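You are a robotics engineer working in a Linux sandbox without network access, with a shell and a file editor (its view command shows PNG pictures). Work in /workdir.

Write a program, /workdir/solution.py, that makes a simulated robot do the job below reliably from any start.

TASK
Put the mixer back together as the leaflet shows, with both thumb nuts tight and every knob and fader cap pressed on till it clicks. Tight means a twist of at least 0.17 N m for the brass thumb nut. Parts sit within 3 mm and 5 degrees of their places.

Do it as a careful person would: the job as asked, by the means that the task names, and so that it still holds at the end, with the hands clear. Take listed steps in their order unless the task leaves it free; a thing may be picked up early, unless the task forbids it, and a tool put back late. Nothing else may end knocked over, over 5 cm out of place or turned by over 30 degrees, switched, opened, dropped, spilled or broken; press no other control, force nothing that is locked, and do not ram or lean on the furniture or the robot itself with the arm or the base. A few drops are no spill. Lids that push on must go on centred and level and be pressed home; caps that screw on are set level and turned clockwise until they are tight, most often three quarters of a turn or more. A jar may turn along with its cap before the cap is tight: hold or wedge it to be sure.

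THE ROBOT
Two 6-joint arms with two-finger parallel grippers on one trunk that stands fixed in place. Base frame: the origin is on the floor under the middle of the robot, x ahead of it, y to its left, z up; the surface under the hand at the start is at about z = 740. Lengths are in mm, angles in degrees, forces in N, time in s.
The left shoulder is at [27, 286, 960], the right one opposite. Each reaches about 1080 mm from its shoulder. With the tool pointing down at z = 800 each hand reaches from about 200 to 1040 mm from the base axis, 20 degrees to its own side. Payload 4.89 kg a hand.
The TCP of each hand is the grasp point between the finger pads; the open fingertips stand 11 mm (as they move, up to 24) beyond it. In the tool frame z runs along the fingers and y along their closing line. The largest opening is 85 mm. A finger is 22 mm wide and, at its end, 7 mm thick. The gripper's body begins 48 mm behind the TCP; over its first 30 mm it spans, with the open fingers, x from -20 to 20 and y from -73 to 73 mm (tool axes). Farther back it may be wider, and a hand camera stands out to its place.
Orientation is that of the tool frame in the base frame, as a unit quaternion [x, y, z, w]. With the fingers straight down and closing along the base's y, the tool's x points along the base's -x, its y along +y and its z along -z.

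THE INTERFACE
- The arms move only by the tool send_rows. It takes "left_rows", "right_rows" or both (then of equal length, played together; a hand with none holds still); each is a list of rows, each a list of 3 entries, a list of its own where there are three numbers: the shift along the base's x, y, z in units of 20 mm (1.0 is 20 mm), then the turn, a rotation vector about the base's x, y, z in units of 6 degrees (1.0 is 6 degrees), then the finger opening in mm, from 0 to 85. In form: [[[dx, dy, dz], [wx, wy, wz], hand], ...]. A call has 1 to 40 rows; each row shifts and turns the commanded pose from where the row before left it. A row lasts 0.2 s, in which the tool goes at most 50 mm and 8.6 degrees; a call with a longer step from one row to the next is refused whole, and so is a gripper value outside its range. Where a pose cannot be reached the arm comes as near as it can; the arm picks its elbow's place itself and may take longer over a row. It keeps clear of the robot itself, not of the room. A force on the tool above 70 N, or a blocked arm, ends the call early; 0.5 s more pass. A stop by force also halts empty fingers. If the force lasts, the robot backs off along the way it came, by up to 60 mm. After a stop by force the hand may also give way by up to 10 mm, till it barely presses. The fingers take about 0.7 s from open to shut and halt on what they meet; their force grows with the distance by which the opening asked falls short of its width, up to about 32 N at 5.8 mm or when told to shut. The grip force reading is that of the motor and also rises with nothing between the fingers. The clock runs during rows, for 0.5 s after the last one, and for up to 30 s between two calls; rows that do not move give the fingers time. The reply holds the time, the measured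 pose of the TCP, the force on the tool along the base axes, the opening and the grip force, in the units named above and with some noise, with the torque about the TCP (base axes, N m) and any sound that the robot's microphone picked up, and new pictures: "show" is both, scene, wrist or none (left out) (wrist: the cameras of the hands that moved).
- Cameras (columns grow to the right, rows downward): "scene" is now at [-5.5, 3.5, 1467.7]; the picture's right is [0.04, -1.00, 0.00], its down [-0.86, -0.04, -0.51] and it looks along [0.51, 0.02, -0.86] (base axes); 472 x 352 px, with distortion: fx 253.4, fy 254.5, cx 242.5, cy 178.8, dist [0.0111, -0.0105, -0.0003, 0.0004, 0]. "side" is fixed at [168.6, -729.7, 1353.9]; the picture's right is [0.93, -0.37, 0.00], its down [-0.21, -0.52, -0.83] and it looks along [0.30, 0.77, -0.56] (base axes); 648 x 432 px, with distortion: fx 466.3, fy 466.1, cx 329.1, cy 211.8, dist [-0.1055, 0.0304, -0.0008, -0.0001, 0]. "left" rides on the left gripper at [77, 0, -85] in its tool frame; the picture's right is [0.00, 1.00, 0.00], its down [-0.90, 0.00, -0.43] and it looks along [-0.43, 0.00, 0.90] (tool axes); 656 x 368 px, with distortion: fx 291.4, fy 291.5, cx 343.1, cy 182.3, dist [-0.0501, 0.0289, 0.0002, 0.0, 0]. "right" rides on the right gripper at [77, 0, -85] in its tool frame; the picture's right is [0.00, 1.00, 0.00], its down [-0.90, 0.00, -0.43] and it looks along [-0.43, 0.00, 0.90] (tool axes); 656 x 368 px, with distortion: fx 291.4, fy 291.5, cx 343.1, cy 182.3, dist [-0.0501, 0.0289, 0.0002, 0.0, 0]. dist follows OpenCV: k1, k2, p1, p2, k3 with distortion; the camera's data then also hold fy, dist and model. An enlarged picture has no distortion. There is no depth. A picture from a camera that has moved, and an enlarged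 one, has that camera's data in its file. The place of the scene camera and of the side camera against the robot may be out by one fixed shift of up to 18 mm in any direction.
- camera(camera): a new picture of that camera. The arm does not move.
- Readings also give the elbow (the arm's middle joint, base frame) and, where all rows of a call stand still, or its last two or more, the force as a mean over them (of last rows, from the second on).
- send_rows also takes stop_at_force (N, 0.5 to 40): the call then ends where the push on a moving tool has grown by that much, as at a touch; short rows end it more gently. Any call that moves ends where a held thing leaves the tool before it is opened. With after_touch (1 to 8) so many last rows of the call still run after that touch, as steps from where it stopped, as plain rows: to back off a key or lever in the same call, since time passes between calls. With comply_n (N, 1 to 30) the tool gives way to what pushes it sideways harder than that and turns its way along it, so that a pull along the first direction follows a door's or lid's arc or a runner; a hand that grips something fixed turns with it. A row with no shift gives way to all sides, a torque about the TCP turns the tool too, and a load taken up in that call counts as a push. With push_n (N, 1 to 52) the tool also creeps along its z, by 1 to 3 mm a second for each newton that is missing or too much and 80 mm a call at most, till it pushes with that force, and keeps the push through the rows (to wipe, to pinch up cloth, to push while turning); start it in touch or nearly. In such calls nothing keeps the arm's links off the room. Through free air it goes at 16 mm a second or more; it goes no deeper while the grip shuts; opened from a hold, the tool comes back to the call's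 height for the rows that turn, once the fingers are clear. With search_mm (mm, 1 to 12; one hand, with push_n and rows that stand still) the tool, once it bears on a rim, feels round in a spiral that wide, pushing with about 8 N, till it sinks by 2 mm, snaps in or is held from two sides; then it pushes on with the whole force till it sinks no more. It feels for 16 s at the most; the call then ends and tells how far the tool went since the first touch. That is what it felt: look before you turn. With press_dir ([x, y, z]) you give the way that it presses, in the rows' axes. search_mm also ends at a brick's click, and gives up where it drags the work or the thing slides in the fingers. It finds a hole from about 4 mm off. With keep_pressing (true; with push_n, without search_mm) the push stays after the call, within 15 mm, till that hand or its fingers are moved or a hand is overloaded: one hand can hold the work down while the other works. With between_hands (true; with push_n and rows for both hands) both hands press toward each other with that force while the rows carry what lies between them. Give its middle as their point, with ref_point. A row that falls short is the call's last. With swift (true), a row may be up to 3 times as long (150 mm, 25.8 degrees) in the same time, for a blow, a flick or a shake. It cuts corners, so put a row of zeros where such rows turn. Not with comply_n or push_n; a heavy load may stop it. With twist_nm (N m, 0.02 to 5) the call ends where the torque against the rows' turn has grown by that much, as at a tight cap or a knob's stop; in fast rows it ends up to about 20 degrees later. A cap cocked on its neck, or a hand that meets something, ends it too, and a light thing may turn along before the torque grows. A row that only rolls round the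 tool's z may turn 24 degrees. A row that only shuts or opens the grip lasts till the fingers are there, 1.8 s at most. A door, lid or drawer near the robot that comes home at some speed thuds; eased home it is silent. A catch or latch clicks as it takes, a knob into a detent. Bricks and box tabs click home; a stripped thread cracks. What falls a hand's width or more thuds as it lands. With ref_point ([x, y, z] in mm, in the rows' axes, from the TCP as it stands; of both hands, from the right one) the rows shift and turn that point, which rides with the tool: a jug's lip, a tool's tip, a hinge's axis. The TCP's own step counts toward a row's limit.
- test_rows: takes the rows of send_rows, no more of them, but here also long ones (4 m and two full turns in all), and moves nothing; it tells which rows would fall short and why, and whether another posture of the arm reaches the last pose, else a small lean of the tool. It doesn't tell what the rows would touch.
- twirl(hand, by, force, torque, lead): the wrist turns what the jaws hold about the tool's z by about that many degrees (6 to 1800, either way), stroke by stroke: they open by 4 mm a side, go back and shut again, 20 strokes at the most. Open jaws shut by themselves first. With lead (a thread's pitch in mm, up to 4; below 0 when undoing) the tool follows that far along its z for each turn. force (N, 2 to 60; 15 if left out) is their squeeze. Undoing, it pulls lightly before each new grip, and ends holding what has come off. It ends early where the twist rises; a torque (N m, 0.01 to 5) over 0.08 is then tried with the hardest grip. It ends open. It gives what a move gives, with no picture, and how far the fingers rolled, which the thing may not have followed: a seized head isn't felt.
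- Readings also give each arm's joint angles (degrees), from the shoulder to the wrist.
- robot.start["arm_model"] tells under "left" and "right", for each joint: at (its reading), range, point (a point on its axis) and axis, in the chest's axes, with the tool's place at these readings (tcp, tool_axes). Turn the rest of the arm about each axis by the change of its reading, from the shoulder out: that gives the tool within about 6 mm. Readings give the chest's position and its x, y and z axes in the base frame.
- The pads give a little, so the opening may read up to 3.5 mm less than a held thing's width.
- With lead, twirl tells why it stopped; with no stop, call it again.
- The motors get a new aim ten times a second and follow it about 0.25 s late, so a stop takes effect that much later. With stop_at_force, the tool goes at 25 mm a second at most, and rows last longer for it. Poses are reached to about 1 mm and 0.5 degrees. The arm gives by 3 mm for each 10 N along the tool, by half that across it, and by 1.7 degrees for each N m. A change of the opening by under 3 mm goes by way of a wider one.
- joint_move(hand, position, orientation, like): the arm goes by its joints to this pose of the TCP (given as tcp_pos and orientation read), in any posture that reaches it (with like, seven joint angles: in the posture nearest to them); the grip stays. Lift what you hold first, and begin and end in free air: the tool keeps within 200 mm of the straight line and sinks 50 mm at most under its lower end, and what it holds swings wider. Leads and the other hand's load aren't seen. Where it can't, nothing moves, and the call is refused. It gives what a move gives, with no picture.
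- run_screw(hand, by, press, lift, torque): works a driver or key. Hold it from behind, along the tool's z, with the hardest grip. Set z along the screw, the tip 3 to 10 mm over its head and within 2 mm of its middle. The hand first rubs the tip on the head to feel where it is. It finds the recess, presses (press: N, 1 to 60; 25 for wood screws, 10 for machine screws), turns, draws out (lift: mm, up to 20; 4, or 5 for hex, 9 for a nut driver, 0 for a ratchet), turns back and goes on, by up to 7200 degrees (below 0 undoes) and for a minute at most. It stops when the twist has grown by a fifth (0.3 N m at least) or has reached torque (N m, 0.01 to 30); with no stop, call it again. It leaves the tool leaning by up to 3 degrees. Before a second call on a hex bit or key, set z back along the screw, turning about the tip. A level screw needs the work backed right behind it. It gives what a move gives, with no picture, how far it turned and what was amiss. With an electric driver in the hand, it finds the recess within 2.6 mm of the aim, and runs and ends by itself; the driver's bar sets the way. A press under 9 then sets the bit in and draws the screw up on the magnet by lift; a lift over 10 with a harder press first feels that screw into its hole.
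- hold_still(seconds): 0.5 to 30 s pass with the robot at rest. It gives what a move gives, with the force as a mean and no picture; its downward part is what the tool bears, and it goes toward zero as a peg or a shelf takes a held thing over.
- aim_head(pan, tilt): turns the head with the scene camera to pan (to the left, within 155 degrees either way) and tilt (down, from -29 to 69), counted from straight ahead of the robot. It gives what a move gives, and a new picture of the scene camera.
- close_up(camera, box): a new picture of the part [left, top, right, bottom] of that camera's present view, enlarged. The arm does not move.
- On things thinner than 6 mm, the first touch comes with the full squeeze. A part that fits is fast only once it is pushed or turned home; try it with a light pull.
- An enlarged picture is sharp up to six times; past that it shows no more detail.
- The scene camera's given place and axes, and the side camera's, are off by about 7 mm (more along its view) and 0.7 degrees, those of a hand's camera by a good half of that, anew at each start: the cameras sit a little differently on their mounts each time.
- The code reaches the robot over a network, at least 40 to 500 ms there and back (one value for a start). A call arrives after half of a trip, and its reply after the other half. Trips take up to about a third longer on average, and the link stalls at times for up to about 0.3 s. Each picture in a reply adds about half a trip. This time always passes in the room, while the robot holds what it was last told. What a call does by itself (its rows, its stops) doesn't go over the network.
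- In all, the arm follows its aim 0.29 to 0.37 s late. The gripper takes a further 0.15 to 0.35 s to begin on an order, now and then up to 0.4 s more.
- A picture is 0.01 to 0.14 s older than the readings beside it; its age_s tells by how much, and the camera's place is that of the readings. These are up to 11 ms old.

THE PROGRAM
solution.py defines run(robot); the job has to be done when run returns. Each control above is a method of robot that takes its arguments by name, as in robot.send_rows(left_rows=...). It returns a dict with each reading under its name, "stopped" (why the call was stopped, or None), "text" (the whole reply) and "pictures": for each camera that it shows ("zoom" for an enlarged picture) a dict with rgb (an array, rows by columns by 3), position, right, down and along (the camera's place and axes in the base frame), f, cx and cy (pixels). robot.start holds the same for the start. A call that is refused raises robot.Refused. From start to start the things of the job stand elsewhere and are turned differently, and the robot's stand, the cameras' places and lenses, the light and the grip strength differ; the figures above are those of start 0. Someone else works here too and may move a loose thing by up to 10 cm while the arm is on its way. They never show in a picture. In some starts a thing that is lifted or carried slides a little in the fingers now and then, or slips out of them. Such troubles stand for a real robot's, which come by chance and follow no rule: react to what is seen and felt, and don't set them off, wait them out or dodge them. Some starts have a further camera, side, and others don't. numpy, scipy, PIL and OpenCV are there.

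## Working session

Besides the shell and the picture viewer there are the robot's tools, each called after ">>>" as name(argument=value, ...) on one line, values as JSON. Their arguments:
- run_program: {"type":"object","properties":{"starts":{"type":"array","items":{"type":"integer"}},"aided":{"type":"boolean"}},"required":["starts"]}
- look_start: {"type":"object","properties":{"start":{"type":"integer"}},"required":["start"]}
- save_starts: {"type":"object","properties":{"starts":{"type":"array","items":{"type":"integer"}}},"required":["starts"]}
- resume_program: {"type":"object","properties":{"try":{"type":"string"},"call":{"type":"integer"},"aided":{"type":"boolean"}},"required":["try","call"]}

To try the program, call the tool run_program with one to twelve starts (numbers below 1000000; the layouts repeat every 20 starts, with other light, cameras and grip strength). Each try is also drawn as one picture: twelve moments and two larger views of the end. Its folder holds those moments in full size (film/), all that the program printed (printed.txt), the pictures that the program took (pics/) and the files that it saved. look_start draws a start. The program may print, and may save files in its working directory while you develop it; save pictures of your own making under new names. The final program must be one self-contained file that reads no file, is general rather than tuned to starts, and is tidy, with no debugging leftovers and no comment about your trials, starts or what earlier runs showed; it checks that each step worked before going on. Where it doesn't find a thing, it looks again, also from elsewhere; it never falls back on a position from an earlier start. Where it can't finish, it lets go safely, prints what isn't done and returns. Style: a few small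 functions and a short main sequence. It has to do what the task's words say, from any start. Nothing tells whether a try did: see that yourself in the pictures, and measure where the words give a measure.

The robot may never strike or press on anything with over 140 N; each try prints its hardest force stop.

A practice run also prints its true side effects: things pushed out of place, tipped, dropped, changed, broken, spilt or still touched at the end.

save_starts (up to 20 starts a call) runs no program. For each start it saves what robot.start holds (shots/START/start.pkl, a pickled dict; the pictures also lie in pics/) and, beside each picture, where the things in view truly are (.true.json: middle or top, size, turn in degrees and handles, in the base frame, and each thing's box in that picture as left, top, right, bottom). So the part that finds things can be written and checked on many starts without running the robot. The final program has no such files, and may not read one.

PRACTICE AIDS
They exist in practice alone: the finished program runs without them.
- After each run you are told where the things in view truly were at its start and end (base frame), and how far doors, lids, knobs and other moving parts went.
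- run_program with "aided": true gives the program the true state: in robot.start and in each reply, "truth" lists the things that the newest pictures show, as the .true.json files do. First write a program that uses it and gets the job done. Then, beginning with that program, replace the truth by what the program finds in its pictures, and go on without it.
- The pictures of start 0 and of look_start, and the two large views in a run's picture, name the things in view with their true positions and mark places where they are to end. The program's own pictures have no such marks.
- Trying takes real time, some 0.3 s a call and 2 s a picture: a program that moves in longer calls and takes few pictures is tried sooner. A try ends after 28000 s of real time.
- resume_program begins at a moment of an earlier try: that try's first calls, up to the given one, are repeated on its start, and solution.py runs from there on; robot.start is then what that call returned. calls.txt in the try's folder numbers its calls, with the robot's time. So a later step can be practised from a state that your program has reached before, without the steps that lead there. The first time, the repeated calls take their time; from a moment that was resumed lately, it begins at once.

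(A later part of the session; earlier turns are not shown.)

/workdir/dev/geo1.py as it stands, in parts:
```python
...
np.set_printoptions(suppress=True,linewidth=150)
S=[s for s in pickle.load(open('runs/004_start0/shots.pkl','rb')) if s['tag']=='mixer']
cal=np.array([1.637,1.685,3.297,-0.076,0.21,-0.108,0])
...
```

>>> run_program(starts=[1,2,3,4,5,6,7,8,9,10,11,12], aided=true)

```text
start 1: the program ran to its end; ended at 49 s after 32 calls; force stops 0; side effects: none; picture: runs/006_start1/film.png
truly, at the start (base frame, mm): open mixer middle [475.0, 160.0, 770.0], turned -90.0 degrees; mixer faceplate middle [440.0, 388.0, 751.0], turned -89.0 degrees; brass thumb nut middle [543.0, -203.0, 747.0], turned 125.0 degrees; brass thumb nut middle [386.0, -29.0, 747.0], turned -71.0 degrees; red mixer knob middle [431.0, -4.0, 749.0], turned -133.0 degrees; red mixer knob middle [525.0, -61.0, 749.0], turned 16.0 degrees; red mixer knob middle [409.0, -97.0, 749.0], turned 3.0 degrees; red mixer knob middle [596.0, 13.0, 749.0], turned -102.0 degrees; blue mixer knob middle [271.0, 192.0, 749.0], turned 20.0 degrees; blue mixer knob middle [594.0, -23.0, 749.0], turned 103.0 degrees; blue mixer knob middle [570.0, -112.0, 749.0], turned -117.0 degrees; blue mixer knob middle [311.0, 147.0, 749.0], turned -119.0 degrees; green mixer knob middle [642.0, 111.0, 749.0], turned 155.0 degrees; green mixer knob middle [471.0, -74.0, 749.0], turned 6.0 degrees; green mixer knob middle [491.0, -135.0, 749.0], turned -54.0 degrees; green mixer knob middle [311.0, -149.0, 749.0], turned -126.0 degrees
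truly, at the end (base frame, mm): open mixer middle [475.0, 160.0, 770.0], turned -90.0 degrees; mixer faceplate middle [440.0, 388.0, 751.0], turned -89.0 degrees; brass thumb nut middle [543.0, -203.0, 747.0], turned 125.0 degrees; brass thumb nut middle [386.0, -29.0, 747.0], turned -71.0 degrees; red mixer knob middle [431.0, -4.0, 749.0], turned -133.0 degrees; red mixer knob middle [525.0, -61.0, 749.0], turned 16.0 degrees; red mixer knob middle [409.0, -97.0, 749.0], turned 3.0 degrees; red mixer knob middle [596.0, 13.0, 749.0], turned -102.0 degrees; blue mixer knob middle [271.0, 192.0, 749.0], turned 20.0 degrees; blue mixer knob middle [594.0, -23.0, 749.0], turned 103.0 degrees; blue mixer knob middle [570.0, -112.0, 749.0], turned -117.0 degrees; blue mixer knob middle [311.0, 147.0, 749.0], turned -119.0 degrees; green mixer knob middle [642.0, 111.0, 749.0], turned 155.0 degrees; green mixer knob middle [471.0, -74.0, 749.0], turned 6.0 degrees; green mixer knob middle [491.0, -135.0, 749.0], turned -54.0 degrees; green mixer knob middle [311.0, -149.0, 749.0], turned -126.0 degrees

start 2: the program ran to its end; ended at 45 s after 30 calls; force stops 0; side effects: none; picture: runs/006_start2/film.png
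truly, at the start (base frame, mm): open mixer middle [410.0, 14.0, 770.0], turned -88.0 degrees; mixer faceplate middle [404.0, 254.0, 751.0], turned -94.0 degrees; brass thumb nut middle [431.0, -220.0, 747.0], turned 146.0 degrees; brass thumb nut middle [651.0, -190.0, 747.0], turned 99.0 degrees; red mixer knob middle [535.0, -202.0, 749.0], turned -113.0 degrees; red mixer knob middle [601.0, -294.0, 749.0], turned 106.0 degrees; red mixer knob middle [444.0, -281.0, 749.0], turned 70.0 degrees; red mixer knob middle [283.0, -121.0, 749.0], turned 99.0 degrees; blue mixer knob middle [247.0, -29.0, 749.0], turned 121.0 degrees; blue mixer knob middle [268.0, -242.0, 749.0], turned 65.0 degrees; blue mixer knob middle [572.0, -67.0, 749.0], turned -178.0 degrees; blue mixer knob middle [278.0, -191.0, 749.0], turned 12.0 degrees; green mixer knob middle [472.0, -168.0, 749.0], turned -29.0 degrees; green mixer knob middle [391.0, -146.0, 749.0], turned -71.0 degrees; green mixer knob middle [378.0, -201.0, 749.0], turned 136.0 degrees; green mixer knob middle [602.0, -166.0, 749.0], turned 77.0 degrees
truly, at the end (base frame, mm): open mixer middle [410.0, 14.0, 770.0], turned -88.0 degrees; mixer faceplate middle [404.0, 254.0, 751.0], turned -94.0 degrees; brass thumb nut middle [431.0, -220.0, 747.0], turned 146.0 degrees; brass thumb nut middle [651.0, -190.0, 747.0], turned 99.0 degrees; red mixer knob middle [535.0, -202.0, 749.0], turned -113.0 degrees; red mixer knob middle [601.0, -294.0, 749.0], turned 106.0 degrees; red mixer knob middle [444.0, -281.0, 749.0], turned 70.0 degrees; red mixer knob middle [283.0, -121.0, 749.0], turned 99.0 degrees; blue mixer knob middle [247.0, -29.0, 749.0], turned 121.0 degrees; blue mixer knob middle [268.0, -242.0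, 749.0], turned 65.0 degrees; blue mixer knob middle [572.0, -67.0, 749.0], turned -178.0 degrees; blue mixer knob middle [278.0, -191.0, 749.0], turned 12.0 degrees; green mixer knob middle [472.0, -168.0, 749.0], turned -29.0 degrees; green mixer knob middle [391.0, -146.0, 749.0], turned -71.0 degrees; green mixer knob middle [378.0, -201.0, 749.0], turned 136.0 degrees; green mixer knob middle [602.0, -166.0, 749.0], turned 77.0 degrees

start 3: the program ran to its end; ended at 54 s after 30 calls; force stops 0; side effects: none; picture: runs/006_start3/film.png
truly, at the start (base frame, mm): open mixer middle [832.0, 117.0, 770.0], turned -92.0 degrees; mixer faceplate middle [792.0, 356.0, 751.0], turned -91.0 degrees; brass thumb nut middle [1056.0, -133.0, 747.0], turned -82.0 degrees; brass thumb nut middle [880.0, -58.0, 747.0], turned 81.0 degrees; red mixer knob middle [781.0, -105.0, 749.0], turned -154.0 degrees; red mixer knob middle [903.0, -16.0, 749.0], turned -158.0 degrees; red mixer knob middle [682.0, -65.0, 749.0], turned -179.0 degrees; red mixer knob middle [801.0, -67.0, 749.0], turned -167.0 degrees; blue mixer knob middle [741.0, -163.0, 749.0], turned -28.0 degrees; blue mixer knob middle [932.0, -201.0, 749.0], turned -62.0 degrees; blue mixer knob middle [1017.0, -203.0, 749.0], turned 167.0 degrees; blue mixer knob middle [889.0, -186.0, 749.0], turned 175.0 degrees; green mixer knob middle [736.0, -25.0, 749.0], turned 102.0 degrees; green mixer knob middle [946.0, -158.0, 749.0], turned 97.0 degrees; green mixer knob middle [810.0, -144.0, 749.0], turned -176.0 degrees; green mixer knob middle [942.0, -15.0, 749.0], turned -126.0 degrees
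truly, at the end (base frame, mm): open mixer middle [832.0, 117.0, 770.0], turned -92.0 degrees; mixer faceplate middle [792.0, 356.0, 751.0], turned -91.0 degrees; brass thumb nut middle [1056.0, -133.0, 747.0], turned -82.0 degrees; brass thumb nut middle [880.0, -58.0, 747.0], turned 81.0 degrees; red mixer knob middle [781.0, -105.0, 749.0], turned -154.0 degrees; red mixer knob middle [903.0, -16.0, 749.0], turned -158.0 degrees; red mixer knob middle [682.0, -65.0, 749.0], turned -179.0 degrees; red mixer knob middle [801.0, -67.0, 749.0], turned -167.0 degrees; blue mixer knob middle [741.0, -163.0, 749.0], turned -28.0 degrees; blue mixer knob middle [932.0, -201.0, 749.0], turned -62.0 degrees; blue mixer knob middle [1017.0, -203.0, 749.0], turned 167.0 degrees; blue mixer knob middle [889.0, -186.0, 749.0], turned 175.0 degrees; green mixer knob middle [736.0, -25.0, 749.0], turned 102.0 degrees; green mixer knob middle [946.0, -158.0, 749.0], turned 97.0 degrees; green mixer knob middle [810.0, -144.0, 749.0], turned -176.0 degrees; green mixer knob middle [942.0, -15.0, 749.0], turned -126.0 degrees

start 4: the program ran to its end; ended at 48 s after 32 calls; force stops 0; side effects: none; picture: runs/006_start4/film.png
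truly, at the start (base frame, mm): open mixer middle [425.0, 110.0, 770.0], turned -90.0 degrees; mixer faceplate middle [410.0, 331.0, 751.0], turned 95.0 degrees; brass thumb nut middle [412.0, -109.0, 747.0], turned -96.0 degrees; brass thumb nut middle [547.0, -121.0, 747.0], turned 100.0 degrees; red mixer knob middle [370.0, -101.0, 749.0], turned -95.0 degrees; red mixer knob middle [593.0, -185.0, 749.0], turned -81.0 degrees; red mixer knob middle [255.0, 176.0, 749.0], turned -81.0 degrees; red mixer knob middle [318.0, -155.0, 749.0], turned 31.0 degrees; blue mixer knob middle [384.0, -61.0, 749.0], turned 176.0 degrees; blue mixer knob middle [508.0, -79.0, 749.0], turned 2.0 degrees; blue mixer knob middle [438.0, -183.0, 749.0], turned 23.0 degrees; blue mixer knob middle [226.0, 33.0, 749.0], turned -84.0 degrees; green mixer knob middle [537.0, -39.0, 749.0], turned 18.0 degrees; green mixer knob middle [462.0, -61.0, 749.0], turned 40.0 degrees; green mixer knob middle [275.0, -80.0, 749.0], turned 128.0 degrees; green mixer knob middle [588.0, -81.0, 749.0], turned 27.0 degrees
truly, at the end (base frame, mm): open mixer middle [425.0, 110.0, 770.0], turned -90.0 degrees; mixer faceplate middle [410.0, 331.0, 751.0], turned 95.0 degrees; brass thumb nut middle [412.0, -109.0, 747.0], turned -96.0 degrees; brass thumb nut middle [547.0, -121.0, 747.0], turned 100.0 degrees; red mixer knob middle [370.0, -101.0, 749.0], turned -95.0 degrees; red mixer knob middle [593.0, -185.0, 749.0], turned -81.0 degrees; red mixer knob middle [255.0, 176.0, 749.0], turned -81.0 degrees; red mixer knob middle [318.0, -155.0, 749.0], turned 31.0 degrees; blue mixer knob middle [384.0, -61.0, 749.0], turned 176.0 degrees; blue mixer knob middle [508.0, -79.0, 749.0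], turned 2.0 degrees; blue mixer knob middle [438.0, -183.0, 749.0], turned 23.0 degrees; blue mixer knob middle [226.0, 33.0, 749.0], turned -84.0 degrees; green mixer knob middle [537.0, -39.0, 749.0], turned 18.0 degrees; green mixer knob middle [462.0, -61.0, 749.0], turned 40.0 degrees; green mixer knob middle [275.0, -80.0, 749.0], turned 128.0 degrees; green mixer knob middle [588.0, -81.0, 749.0], turned 27.0 degrees

start 5: the program ran to its end; ended at 44 s after 30 calls; force stops 0; side effects: none; picture: runs/006_start5/film.png
truly, at the start (base frame, mm): open mixer middle [484.0, 136.0, 770.0], turned -90.0 degrees; mixer faceplate middle [460.0, 353.0, 751.0], turned -94.0 degrees; brass thumb nut middle [699.0, -116.0, 747.0], turned 51.0 degrees; brass thumb nut middle [699.0, -52.0, 747.0], turned -116.0 degrees; red mixer knob middle [331.0, -19.0, 749.0], turned 130.0 degrees; red mixer knob middle [473.0, -39.0, 749.0], turned 58.0 degrees; red mixer knob middle [334.0, -133.0, 749.0], turned 105.0 degrees; red mixer knob middle [477.0, -3.0, 749.0], turned 176.0 degrees; blue mixer knob middle [298.0, 70.0, 749.0], turned -23.0 degrees; blue mixer knob middle [281.0, -16.0, 749.0], turned -40.0 degrees; blue mixer knob middle [489.0, -88.0, 749.0], turned -25.0 degrees; blue mixer knob middle [580.0, -28.0, 749.0], turned 148.0 degrees; green mixer knob middle [546.0, -170.0, 749.0], turned -11.0 degrees; green mixer knob middle [280.0, 125.0, 749.0], turned 7.0 degrees; green mixer knob middle [418.0, -6.0, 749.0], turned 161.0 degrees; green mixer knob middle [579.0, -112.0, 749.0], turned -65.0 degrees
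truly, at the end (base frame, mm): open mixer middle [484.0, 136.0, 770.0], turned -90.0 degrees; mixer faceplate middle [460.0, 353.0, 751.0], turned -94.0 degrees; brass thumb nut middle [699.0, -116.0, 747.0], turned 51.0 degrees; brass thumb nut middle [699.0, -52.0, 747.0], turned -116.0 degrees; red mixer knob middle [331.0, -19.0, 749.0], turned 130.0 degrees; red mixer knob middle [473.0, -39.0, 749.0], turned 58.0 degrees; red mixer knob middle [334.0, -133.0, 749.0], turned 105.0 degrees; red mixer knob middle [477.0, -3.0, 749.0], turned 176.0 degrees; blue mixer knob middle [298.0, 70.0, 749.0], turned -23.0 degrees; blue mixer knob middle [281.0, -16.0, 749.0], turned -40.0 degrees; blue mixer knob middle [489.0, -88.0, 749.0], turned -25.0 degrees; blue mixer knob middle [580.0, -28.0, 749.0], turned 148.0 degrees; green mixer knob middle [612.0, -173.0, 749.0], turned -15.0 degrees; green mixer knob middle [280.0, 125.0, 749.0], turned 7.0 degrees; green mixer knob middle [418.0, -6.0, 749.0], turned 161.0 degrees; green mixer knob middle [579.0, -112.0, 749.0], turned -65.0 degrees

start 6: the program ran to its end; ended at 48 s after 32 calls; force stops 0; side effects: none; picture: runs/006_start6/film.png
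truly, at the start (base frame, mm): open mixer middle [422.0, 117.0, 770.0], turned -92.0 degrees; mixer faceplate middle [452.0, 352.0, 751.0], turned -94.0 degrees; brass thumb nut middle [515.0, -77.0, 747.0], turned -64.0 degrees; brass thumb nut middle [299.0, -48.0, 747.0], turned -162.0 degrees; red mixer knob middle [566.0, -90.0, 749.0], turned -114.0 degrees; red mixer knob middle [467.0, -126.0, 749.0], turned 51.0 degrees; red mixer knob middle [344.0, -180.0, 749.0], turned 119.0 degrees; red mixer knob middle [259.0, -96.0, 749.0], turned -145.0 degrees; blue mixer knob middle [514.0, -123.0, 749.0], turned -172.0 degrees; blue mixer knob middle [443.0, -82.0, 749.0], turned 113.0 degrees; blue mixer knob middle [462.0, -205.0, 749.0], turned -12.0 degrees; blue mixer knob middle [421.0, -21.0, 749.0], turned -44.0 degrees; green mixer knob middle [260.0, 23.0, 749.0], turned -165.0 degrees; green mixer knob middle [379.0, -55.0, 749.0], turned 21.0 degrees; green mixer knob middle [521.0, -180.0, 749.0], turned -100.0 degrees; green mixer knob middle [588.0, -139.0, 749.0], turned 108.0 degrees
truly, at the end (base frame, mm): open mixer middle [422.0, 117.0, 770.0], turned -92.0 degrees; mixer faceplate middle [452.0, 352.0, 751.0], turned -94.0 degrees; brass thumb nut middle [515.0, -77.0, 747.0], turned -64.0 degrees; brass thumb nut middle [299.0, -48.0, 747.0], turned -162.0 degrees; red mixer knob middle [566.0, -90.0, 749.0], turned -114.0 degrees; red mixer knob middle [467.0, -126.0, 749.0], turned 51.0 degrees; red mixer knob middle [344.0, -180.0, 749.0], turned 119.0 degrees; red mixer knob middle [259.0, -96.0, 749.0], turned -145.0 degrees; blue mixer knob middle [514.0, -123.0, 749.0], turned -172.0 degrees; blue mixer knob middle [443.0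, -82.0, 749.0], turned 113.0 degrees; blue mixer knob middle [462.0, -205.0, 749.0], turned -12.0 degrees; blue mixer knob middle [421.0, -21.0, 749.0], turned -44.0 degrees; green mixer knob middle [260.0, 23.0, 749.0], turned -165.0 degrees; green mixer knob middle [379.0, -55.0, 749.0], turned 21.0 degrees; green mixer knob middle [521.0, -180.0, 749.0], turned -100.0 degrees; green mixer knob middle [588.0, -139.0, 749.0], turned 108.0 degrees

start 7: the program ran to its end; ended at 49 s after 32 calls; force stops 0; side effects: none; picture: runs/006_start7/film.png
truly, at the start (base frame, mm): open mixer middle [475.0, 160.0, 770.0], turned -90.0 degrees; mixer faceplate middle [402.0, 374.0, 751.0], turned 95.0 degrees; brass thumb nut middle [481.0, -85.0, 747.0], turned 72.0 degrees; brass thumb nut middle [376.0, -55.0, 747.0], turned -8.0 degrees; red mixer knob middle [569.0, 5.0, 749.0], turned -55.0 degrees; red mixer knob middle [626.0, -27.0, 749.0], turned -153.0 degrees; red mixer knob middle [487.0, -127.0, 749.0], turned 126.0 degrees; red mixer knob middle [318.0, -29.0, 749.0], turned 7.0 degrees; blue mixer knob middle [619.0, -155.0, 749.0], turned 73.0 degrees; blue mixer knob middle [381.0, -8.0, 749.0], turned -80.0 degrees; blue mixer knob middle [522.0, -200.0, 749.0], turned -108.0 degrees; blue mixer knob middle [584.0, -62.0, 749.0], turned 36.0 degrees; green mixer knob middle [578.0, -128.0, 749.0], turned 121.0 degrees; green mixer knob middle [487.0, 29.0, 749.0], turned 58.0 degrees; green mixer knob middle [482.0, -24.0, 749.0], turned -173.0 degrees; green mixer knob middle [312.0, 63.0, 749.0], turned 13.0 degrees
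truly, at the end (base frame, mm): open mixer middle [475.0, 160.0, 770.0], turned -90.0 degrees; mixer faceplate middle [402.0, 374.0, 751.0], turned 95.0 degrees; brass thumb nut middle [481.0, -85.0, 747.0], turned 72.0 degrees; brass thumb nut middle [376.0, -55.0, 747.0], turned -8.0 degrees; red mixer knob middle [569.0, 5.0, 749.0], turned -55.0 degrees; red mixer knob middle [626.0, -27.0, 749.0], turned -153.0 degrees; red mixer knob middle [487.0, -127.0, 749.0], turned 126.0 degrees; red mixer knob middle [318.0, -29.0, 749.0], turned 7.0 degrees; blue mixer knob middle [619.0, -155.0, 749.0], turned 73.0 degrees; blue mixer knob middle [381.0, -8.0, 749.0], turned -80.0 degrees; blue mixer knob middle [522.0, -200.0, 749.0], turned -108.0 degrees; blue mixer knob middle [584.0, -62.0, 749.0], turned 36.0 degrees; green mixer knob middle [578.0, -128.0, 749.0], turned 121.0 degrees; green mixer knob middle [487.0, 29.0, 749.0], turned 58.0 degrees; green mixer knob middle [482.0, -24.0, 749.0], turned -173.0 degrees; green mixer knob middle [312.0, 63.0, 749.0], turned 13.0 degrees

start 8: the program ran to its end; ended at 54 s after 32 calls; force stops 0; side effects: none; picture: runs/006_start8/film.png
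truly, at the start (base frame, mm): open mixer middle [475.0, 160.0, 770.0], turned -90.0 degrees; mixer faceplate middle [470.0, 370.0, 751.0], turned -91.0 degrees; brass thumb nut middle [504.0, -55.0, 747.0], turned 24.0 degrees; brass thumb nut middle [365.0, -65.0, 747.0], turned -170.0 degrees; red mixer knob middle [351.0, 10.0, 749.0], turned -12.0 degrees; red mixer knob middle [294.0, 69.0, 749.0], turned -22.0 degrees; red mixer knob middle [537.0, -121.0, 749.0], turned 20.0 degrees; red mixer knob middle [528.0, -3.0, 749.0], turned 123.0 degrees; blue mixer knob middle [396.0, -107.0, 749.0], turned 156.0 degrees; blue mixer knob middle [431.0, -13.0, 749.0], turned -119.0 degrees; blue mixer knob middle [440.0, -73.0, 749.0], turned 72.0 degrees; blue mixer knob middle [480.0, 0.0, 749.0], turned -132.0 degrees; green mixer knob middle [763.0, -49.0, 749.0], turned 98.0 degrees; green mixer knob middle [599.0, -11.0, 749.0], turned -107.0 degrees; green mixer knob middle [333.0, -142.0, 749.0], turned 166.0 degrees; green mixer knob middle [639.0, 283.0, 749.0], turned 11.0 degrees
truly, at the end (base frame, mm): open mixer middle [475.0, 160.0, 770.0], turned -90.0 degrees; mixer faceplate middle [470.0, 370.0, 751.0], turned -91.0 degrees; brass thumb nut middle [504.0, -55.0, 747.0], turned 24.0 degrees; brass thumb nut middle [365.0, -65.0, 747.0], turned -170.0 degrees; red mixer knob middle [351.0, 10.0, 749.0], turned -12.0 degrees; red mixer knob middle [294.0, 69.0, 749.0], turned -22.0 degrees; red mixer knob middle [537.0, -121.0, 749.0], turned 20.0 degrees; red mixer knob middle [528.0, -3.0, 749.0], turned 123.0 degrees; blue mixer knob middle [396.0, -107.0, 749.0], turned 156.0 degrees; blue mixer knob middle [431.0, -13.0, 749.0], turned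 -119.0 degrees; blue mixer knob middle [440.0, -73.0, 749.0], turned 72.0 degrees; blue mixer knob middle [480.0, 0.0, 749.0], turned -132.0 degrees; green mixer knob middle [763.0, -49.0, 749.0], turned 98.0 degrees; green mixer knob middle [599.0, -11.0, 749.0], turned -107.0 degrees; green mixer knob middle [333.0, -142.0, 749.0], turned 166.0 degrees; green mixer knob middle [639.0, 283.0, 749.0], turned 11.0 degrees

start 9: the program ran to its end; ended at 45 s after 32 calls; force stops 0; side effects: none; picture: runs/006_start9/film.png
truly, at the start (base frame, mm): open mixer middle [492.0, 197.0, 770.0], turned -86.0 degrees; mixer faceplate middle [479.0, 431.0, 751.0], turned -94.0 degrees; brass thumb nut middle [628.0, -37.0, 747.0], turned 56.0 degrees; brass thumb nut middle [503.0, -112.0, 747.0], turned -96.0 degrees; red mixer knob middle [322.0, 110.0, 749.0], turned -52.0 degrees; red mixer knob middle [613.0, -98.0, 749.0], turned -94.0 degrees; red mixer knob middle [503.0, -56.0, 749.0], turned -26.0 degrees; red mixer knob middle [671.0, -70.0, 749.0], turned 142.0 degrees; blue mixer knob middle [298.0, 207.0, 749.0], turned 93.0 degrees; blue mixer knob middle [345.0, 49.0, 749.0], turned 121.0 degrees; blue mixer knob middle [414.0, 31.0, 749.0], turned 101.0 degrees; blue mixer knob middle [296.0, 273.0, 749.0], turned -155.0 degrees; green mixer knob middle [575.0, 64.0, 749.0], turned 95.0 degrees; green mixer knob middle [514.0, 6.0, 749.0], turned -129.0 degrees; green mixer knob middle [341.0, -63.0, 749.0], turned -99.0 degrees; green mixer knob middle [464.0, 52.0, 749.0], turned -78.0 degrees
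truly, at the end (base frame, mm): open mixer middle [492.0, 197.0, 770.0], turned -86.0 degrees; mixer faceplate middle [479.0, 431.0, 751.0], turned -94.0 degrees; brass thumb nut middle [628.0, -37.0, 747.0], turned 56.0 degrees; brass thumb nut middle [503.0, -112.0, 747.0], turned -96.0 degrees; red mixer knob middle [322.0, 110.0, 749.0], turned -52.0 degrees; red mixer knob middle [613.0, -98.0, 749.0], turned -94.0 degrees; red mixer knob middle [503.0, -56.0, 749.0], turned -26.0 degrees; red mixer knob middle [671.0, -70.0, 749.0], turned 142.0 degrees; blue mixer knob middle [298.0, 207.0, 749.0], turned 93.0 degrees; blue mixer knob middle [345.0, 49.0, 749.0], turned 121.0 degrees; blue mixer knob middle [414.0, 31.0, 749.0], turned 101.0 degrees; blue mixer knob middle [296.0, 273.0, 749.0], turned -155.0 degrees; green mixer knob middle [575.0, 64.0, 749.0], turned 95.0 degrees; green mixer knob middle [514.0, 6.0, 749.0], turned -129.0 degrees; green mixer knob middle [341.0, -63.0, 749.0], turned -99.0 degrees; green mixer knob middle [464.0, 52.0, 749.0], turned -78.0 degrees

start 10: the program ran to its end; ended at 53 s after 32 calls; force stops 0; side effects: none; picture: runs/006_start10/film.png
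truly, at the start (base frame, mm): open mixer middle [525.0, 101.0, 770.0], turned -91.0 degrees; mixer faceplate middle [546.0, 325.0, 751.0], turned -79.0 degrees; brass thumb nut middle [794.0, -132.0, 747.0], turned -122.0 degrees; brass thumb nut middle [587.0, -133.0, 747.0], turned 4.0 degrees; red mixer knob middle [326.0, -52.0, 749.0], turned 68.0 degrees; red mixer knob middle [631.0, -37.0, 749.0], turned -129.0 degrees; red mixer knob middle [678.0, -203.0, 749.0], turned 112.0 degrees; red mixer knob middle [471.0, -82.0, 749.0], turned -130.0 degrees; blue mixer knob middle [423.0, -75.0, 749.0], turned 42.0 degrees; blue mixer knob middle [414.0, -200.0, 749.0], turned 8.0 degrees; blue mixer knob middle [572.0, -61.0, 749.0], turned 24.0 degrees; blue mixer knob middle [335.0, 144.0, 749.0], turned 57.0 degrees; green mixer knob middle [351.0, -91.0, 749.0], turned -9.0 degrees; green mixer knob middle [363.0, 77.0, 749.0], turned -135.0 degrees; green mixer knob middle [541.0, -141.0, 749.0], turned -54.0 degrees; green mixer knob middle [399.0, -128.0, 749.0], turned 54.0 degrees
truly, at the end (base frame, mm): open mixer middle [525.0, 101.0, 770.0], turned -91.0 degrees; mixer faceplate middle [546.0, 325.0, 751.0], turned -79.0 degrees; brass thumb nut middle [794.0, -132.0, 747.0], turned -122.0 degrees; brass thumb nut middle [587.0, -133.0, 747.0], turned 4.0 degrees; red mixer knob middle [326.0, -52.0, 749.0], turned 68.0 degrees; red mixer knob middle [631.0, -37.0, 749.0], turned -129.0 degrees; red mixer knob middle [678.0, -203.0, 749.0], turned 112.0 degrees; red mixer knob middle [471.0, -82.0, 749.0], turned -130.0 degrees; blue mixer knob middle [423.0, -75.0, 749.0], turned 42.0 degrees; blue mixer knob middle [414.0, -200.0, 749.0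], turned 8.0 degrees; blue mixer knob middle [572.0, -61.0, 749.0], turned 24.0 degrees; blue mixer knob middle [335.0, 144.0, 749.0], turned 57.0 degrees; green mixer knob middle [351.0, -91.0, 749.0], turned -9.0 degrees; green mixer knob middle [363.0, 77.0, 749.0], turned -135.0 degrees; green mixer knob middle [541.0, -141.0, 749.0], turned -54.0 degrees; green mixer knob middle [399.0, -128.0, 749.0], turned 54.0 degrees

start 11: the program ran to its end; ended at 55 s after 32 calls; force stops 0; side effects: none; picture: runs/006_start11/film.png
truly, at the start (base frame, mm): open mixer middle [450.0, 174.0, 770.0], turned 90.0 degrees; mixer faceplate middle [553.0, 391.0, 751.0], turned -92.0 degrees; brass thumb nut middle [681.0, 205.0, 747.0], turned -55.0 degrees; brass thumb nut middle [396.0, -135.0, 747.0], turned 175.0 degrees; red mixer knob middle [646.0, -18.0, 749.0], turned 1.0 degrees; red mixer knob middle [599.0, -81.0, 749.0], turned -180.0 degrees; red mixer knob middle [455.0, -1.0, 749.0], turned 138.0 degrees; red mixer knob middle [669.0, -125.0, 749.0], turned -141.0 degrees; blue mixer knob middle [460.0, -42.0, 749.0], turned 43.0 degrees; blue mixer knob middle [350.0, 9.0, 749.0], turned 21.0 degrees; blue mixer knob middle [410.0, -77.0, 749.0], turned -67.0 degrees; blue mixer knob middle [624.0, 217.0, 749.0], turned -108.0 degrees; green mixer knob middle [726.0, -31.0, 749.0], turned 160.0 degrees; green mixer knob middle [572.0, 55.0, 749.0], turned -9.0 degrees; green mixer knob middle [456.0, -145.0, 749.0], turned -4.0 degrees; green mixer knob middle [395.0, 0.0, 749.0], turned -62.0 degrees
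truly, at the end (base frame, mm): open mixer middle [450.0, 174.0, 770.0], turned 90.0 degrees; mixer faceplate middle [553.0, 391.0, 751.0], turned -92.0 degrees; brass thumb nut middle [681.0, 205.0, 747.0], turned -55.0 degrees; brass thumb nut middle [396.0, -135.0, 747.0], turned 175.0 degrees; red mixer knob middle [646.0, -18.0, 749.0], turned 1.0 degrees; red mixer knob middle [599.0, -81.0, 749.0], turned -180.0 degrees; red mixer knob middle [455.0, -1.0, 749.0], turned 138.0 degrees; red mixer knob middle [669.0, -125.0, 749.0], turned -141.0 degrees; blue mixer knob middle [460.0, -42.0, 749.0], turned 43.0 degrees; blue mixer knob middle [350.0, 9.0, 749.0], turned 21.0 degrees; blue mixer knob middle [410.0, -77.0, 749.0], turned -67.0 degrees; blue mixer knob middle [624.0, 217.0, 749.0], turned -108.0 degrees; green mixer knob middle [726.0, -31.0, 749.0], turned 160.0 degrees; green mixer knob middle [572.0, 55.0, 749.0], turned -9.0 degrees; green mixer knob middle [456.0, -145.0, 749.0], turned -4.0 degrees; green mixer knob middle [395.0, 0.0, 749.0], turned -62.0 degrees

start 12: the program ran to its end; ended at 42 s after 30 calls; force stops 0; side effects: none; picture: runs/006_start12/film.png
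truly, at the start (base frame, mm): open mixer middle [426.0, 167.0, 770.0], turned -90.0 degrees; mixer faceplate middle [389.0, 395.0, 751.0], turned -98.0 degrees; brass thumb nut middle [662.0, -116.0, 747.0], turned -138.0 degrees; brass thumb nut middle [477.0, 26.0, 747.0], turned -74.0 degrees; red mixer knob middle [364.0, -39.0, 749.0], turned 76.0 degrees; red mixer knob middle [263.0, -44.0, 749.0], turned 8.0 degrees; red mixer knob middle [229.0, 91.0, 749.0], turned -68.0 degrees; red mixer knob middle [248.0, -80.0, 749.0], turned -102.0 degrees; blue mixer knob middle [495.0, -51.0, 749.0], turned -140.0 degrees; blue mixer knob middle [417.0, -134.0, 749.0], turned -44.0 degrees; blue mixer knob middle [237.0, 180.0, 749.0], turned 145.0 degrees; blue mixer knob middle [303.0, -43.0, 749.0], turned -146.0 degrees; green mixer knob middle [547.0, -82.0, 749.0], turned -14.0 degrees; green mixer knob middle [313.0, -133.0, 749.0], turned 89.0 degrees; green mixer knob middle [545.0, -24.0, 749.0], turned 178.0 degrees; green mixer knob middle [435.0, 28.0, 749.0], turned 55.0 degrees
truly, at the end (base frame, mm): open mixer middle [426.0, 167.0, 770.0], turned -90.0 degrees; mixer faceplate middle [389.0, 395.0, 751.0], turned -98.0 degrees; brass thumb nut middle [662.0, -116.0, 747.0], turned -138.0 degrees; brass thumb nut middle [477.0, 26.0, 747.0], turned -74.0 degrees; red mixer knob middle [364.0, -39.0, 749.0], turned 76.0 degrees; red mixer knob middle [263.0, -44.0, 749.0], turned 8.0 degrees; red mixer knob middle [229.0, 91.0, 749.0], turned -68.0 degrees; red mixer knob middle [248.0, -80.0, 749.0], turned -102.0 degrees; blue mixer knob middle [495.0, -51.0, 749.0], turned -140.0 degrees; blue mixer knob middle [417.0, -134.0, 749.0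], turned -44.0 degrees; blue mixer knob middle [237.0, 180.0, 749.0], turned 145.0 degrees; blue mixer knob middle [303.0, -43.0, 749.0], turned -146.0 degrees; green mixer knob middle [547.0, -82.0, 749.0], turned -14.0 degrees; green mixer knob middle [313.0, -133.0, 749.0], turned 89.0 degrees; green mixer knob middle [545.0, -24.0, 749.0], turned 178.0 degrees; green mixer knob middle [435.0, 28.0, 749.0], turned 55.0 degrees
```

```bash
ls /workdir/runs
```

```text
002_start3
003_start0
004_start0
005_start0
006_start1
006_start10
006_start11
006_start12
006_start2
006_start3
006_start4
006_start5
006_start6
006_start7
006_start8
006_start9
```

```bash
cd /workdir; cat > dev/sheet.py <<'EOF'
import sys, pickle, cv2, numpy as np, glob
# usage: sheet.py out cols scale tag index runs...
out, cols, sc, tag, idx = sys.argv[1], int(sys.argv[2]), float(sys.argv[3]), sys.argv[4], sys.argv[5]
ims=[]
for d in sys.argv[6:]:
    S=[s for s in pickle.load(open(d+'/shots.pkl','rb')) if tag in s['tag']]
    for s in (S if idx=='all' else S[int(idx):int(idx)+1]):
        im=cv2.resize(s['pic']['rgb'][...,::-1],None,fx=sc,fy=sc,interpolation=cv2.INTER_CUBIC if sc>1 else cv2.INTER_AREA)
        cv2.putText(im,d.split('start')[-1],(4,16),0,0.6,(0,255,255),1); ims.append(im)
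H=max(i.shape[0] for i in ims); W=max(i.shape[1] for i in ims)
M=np.zeros((H*((len(ims)+cols-1)//cols),W*cols,3),np.uint8)
for k,i in enumerate(ims): M[k//cols*H:k//cols*H+i.shape[0],k%cols*W:k%cols*W+i.shape[1]]=i
cv2.imwrite(out,M)
EOF
python3 dev/sheet.py pics/a.png 4 1 leaflet 0 runs/006_start*; python3 dev/sheet.py pics/b.png 3 0.9 mixer 1 runs/006_start*
```

```text
(no output)
```

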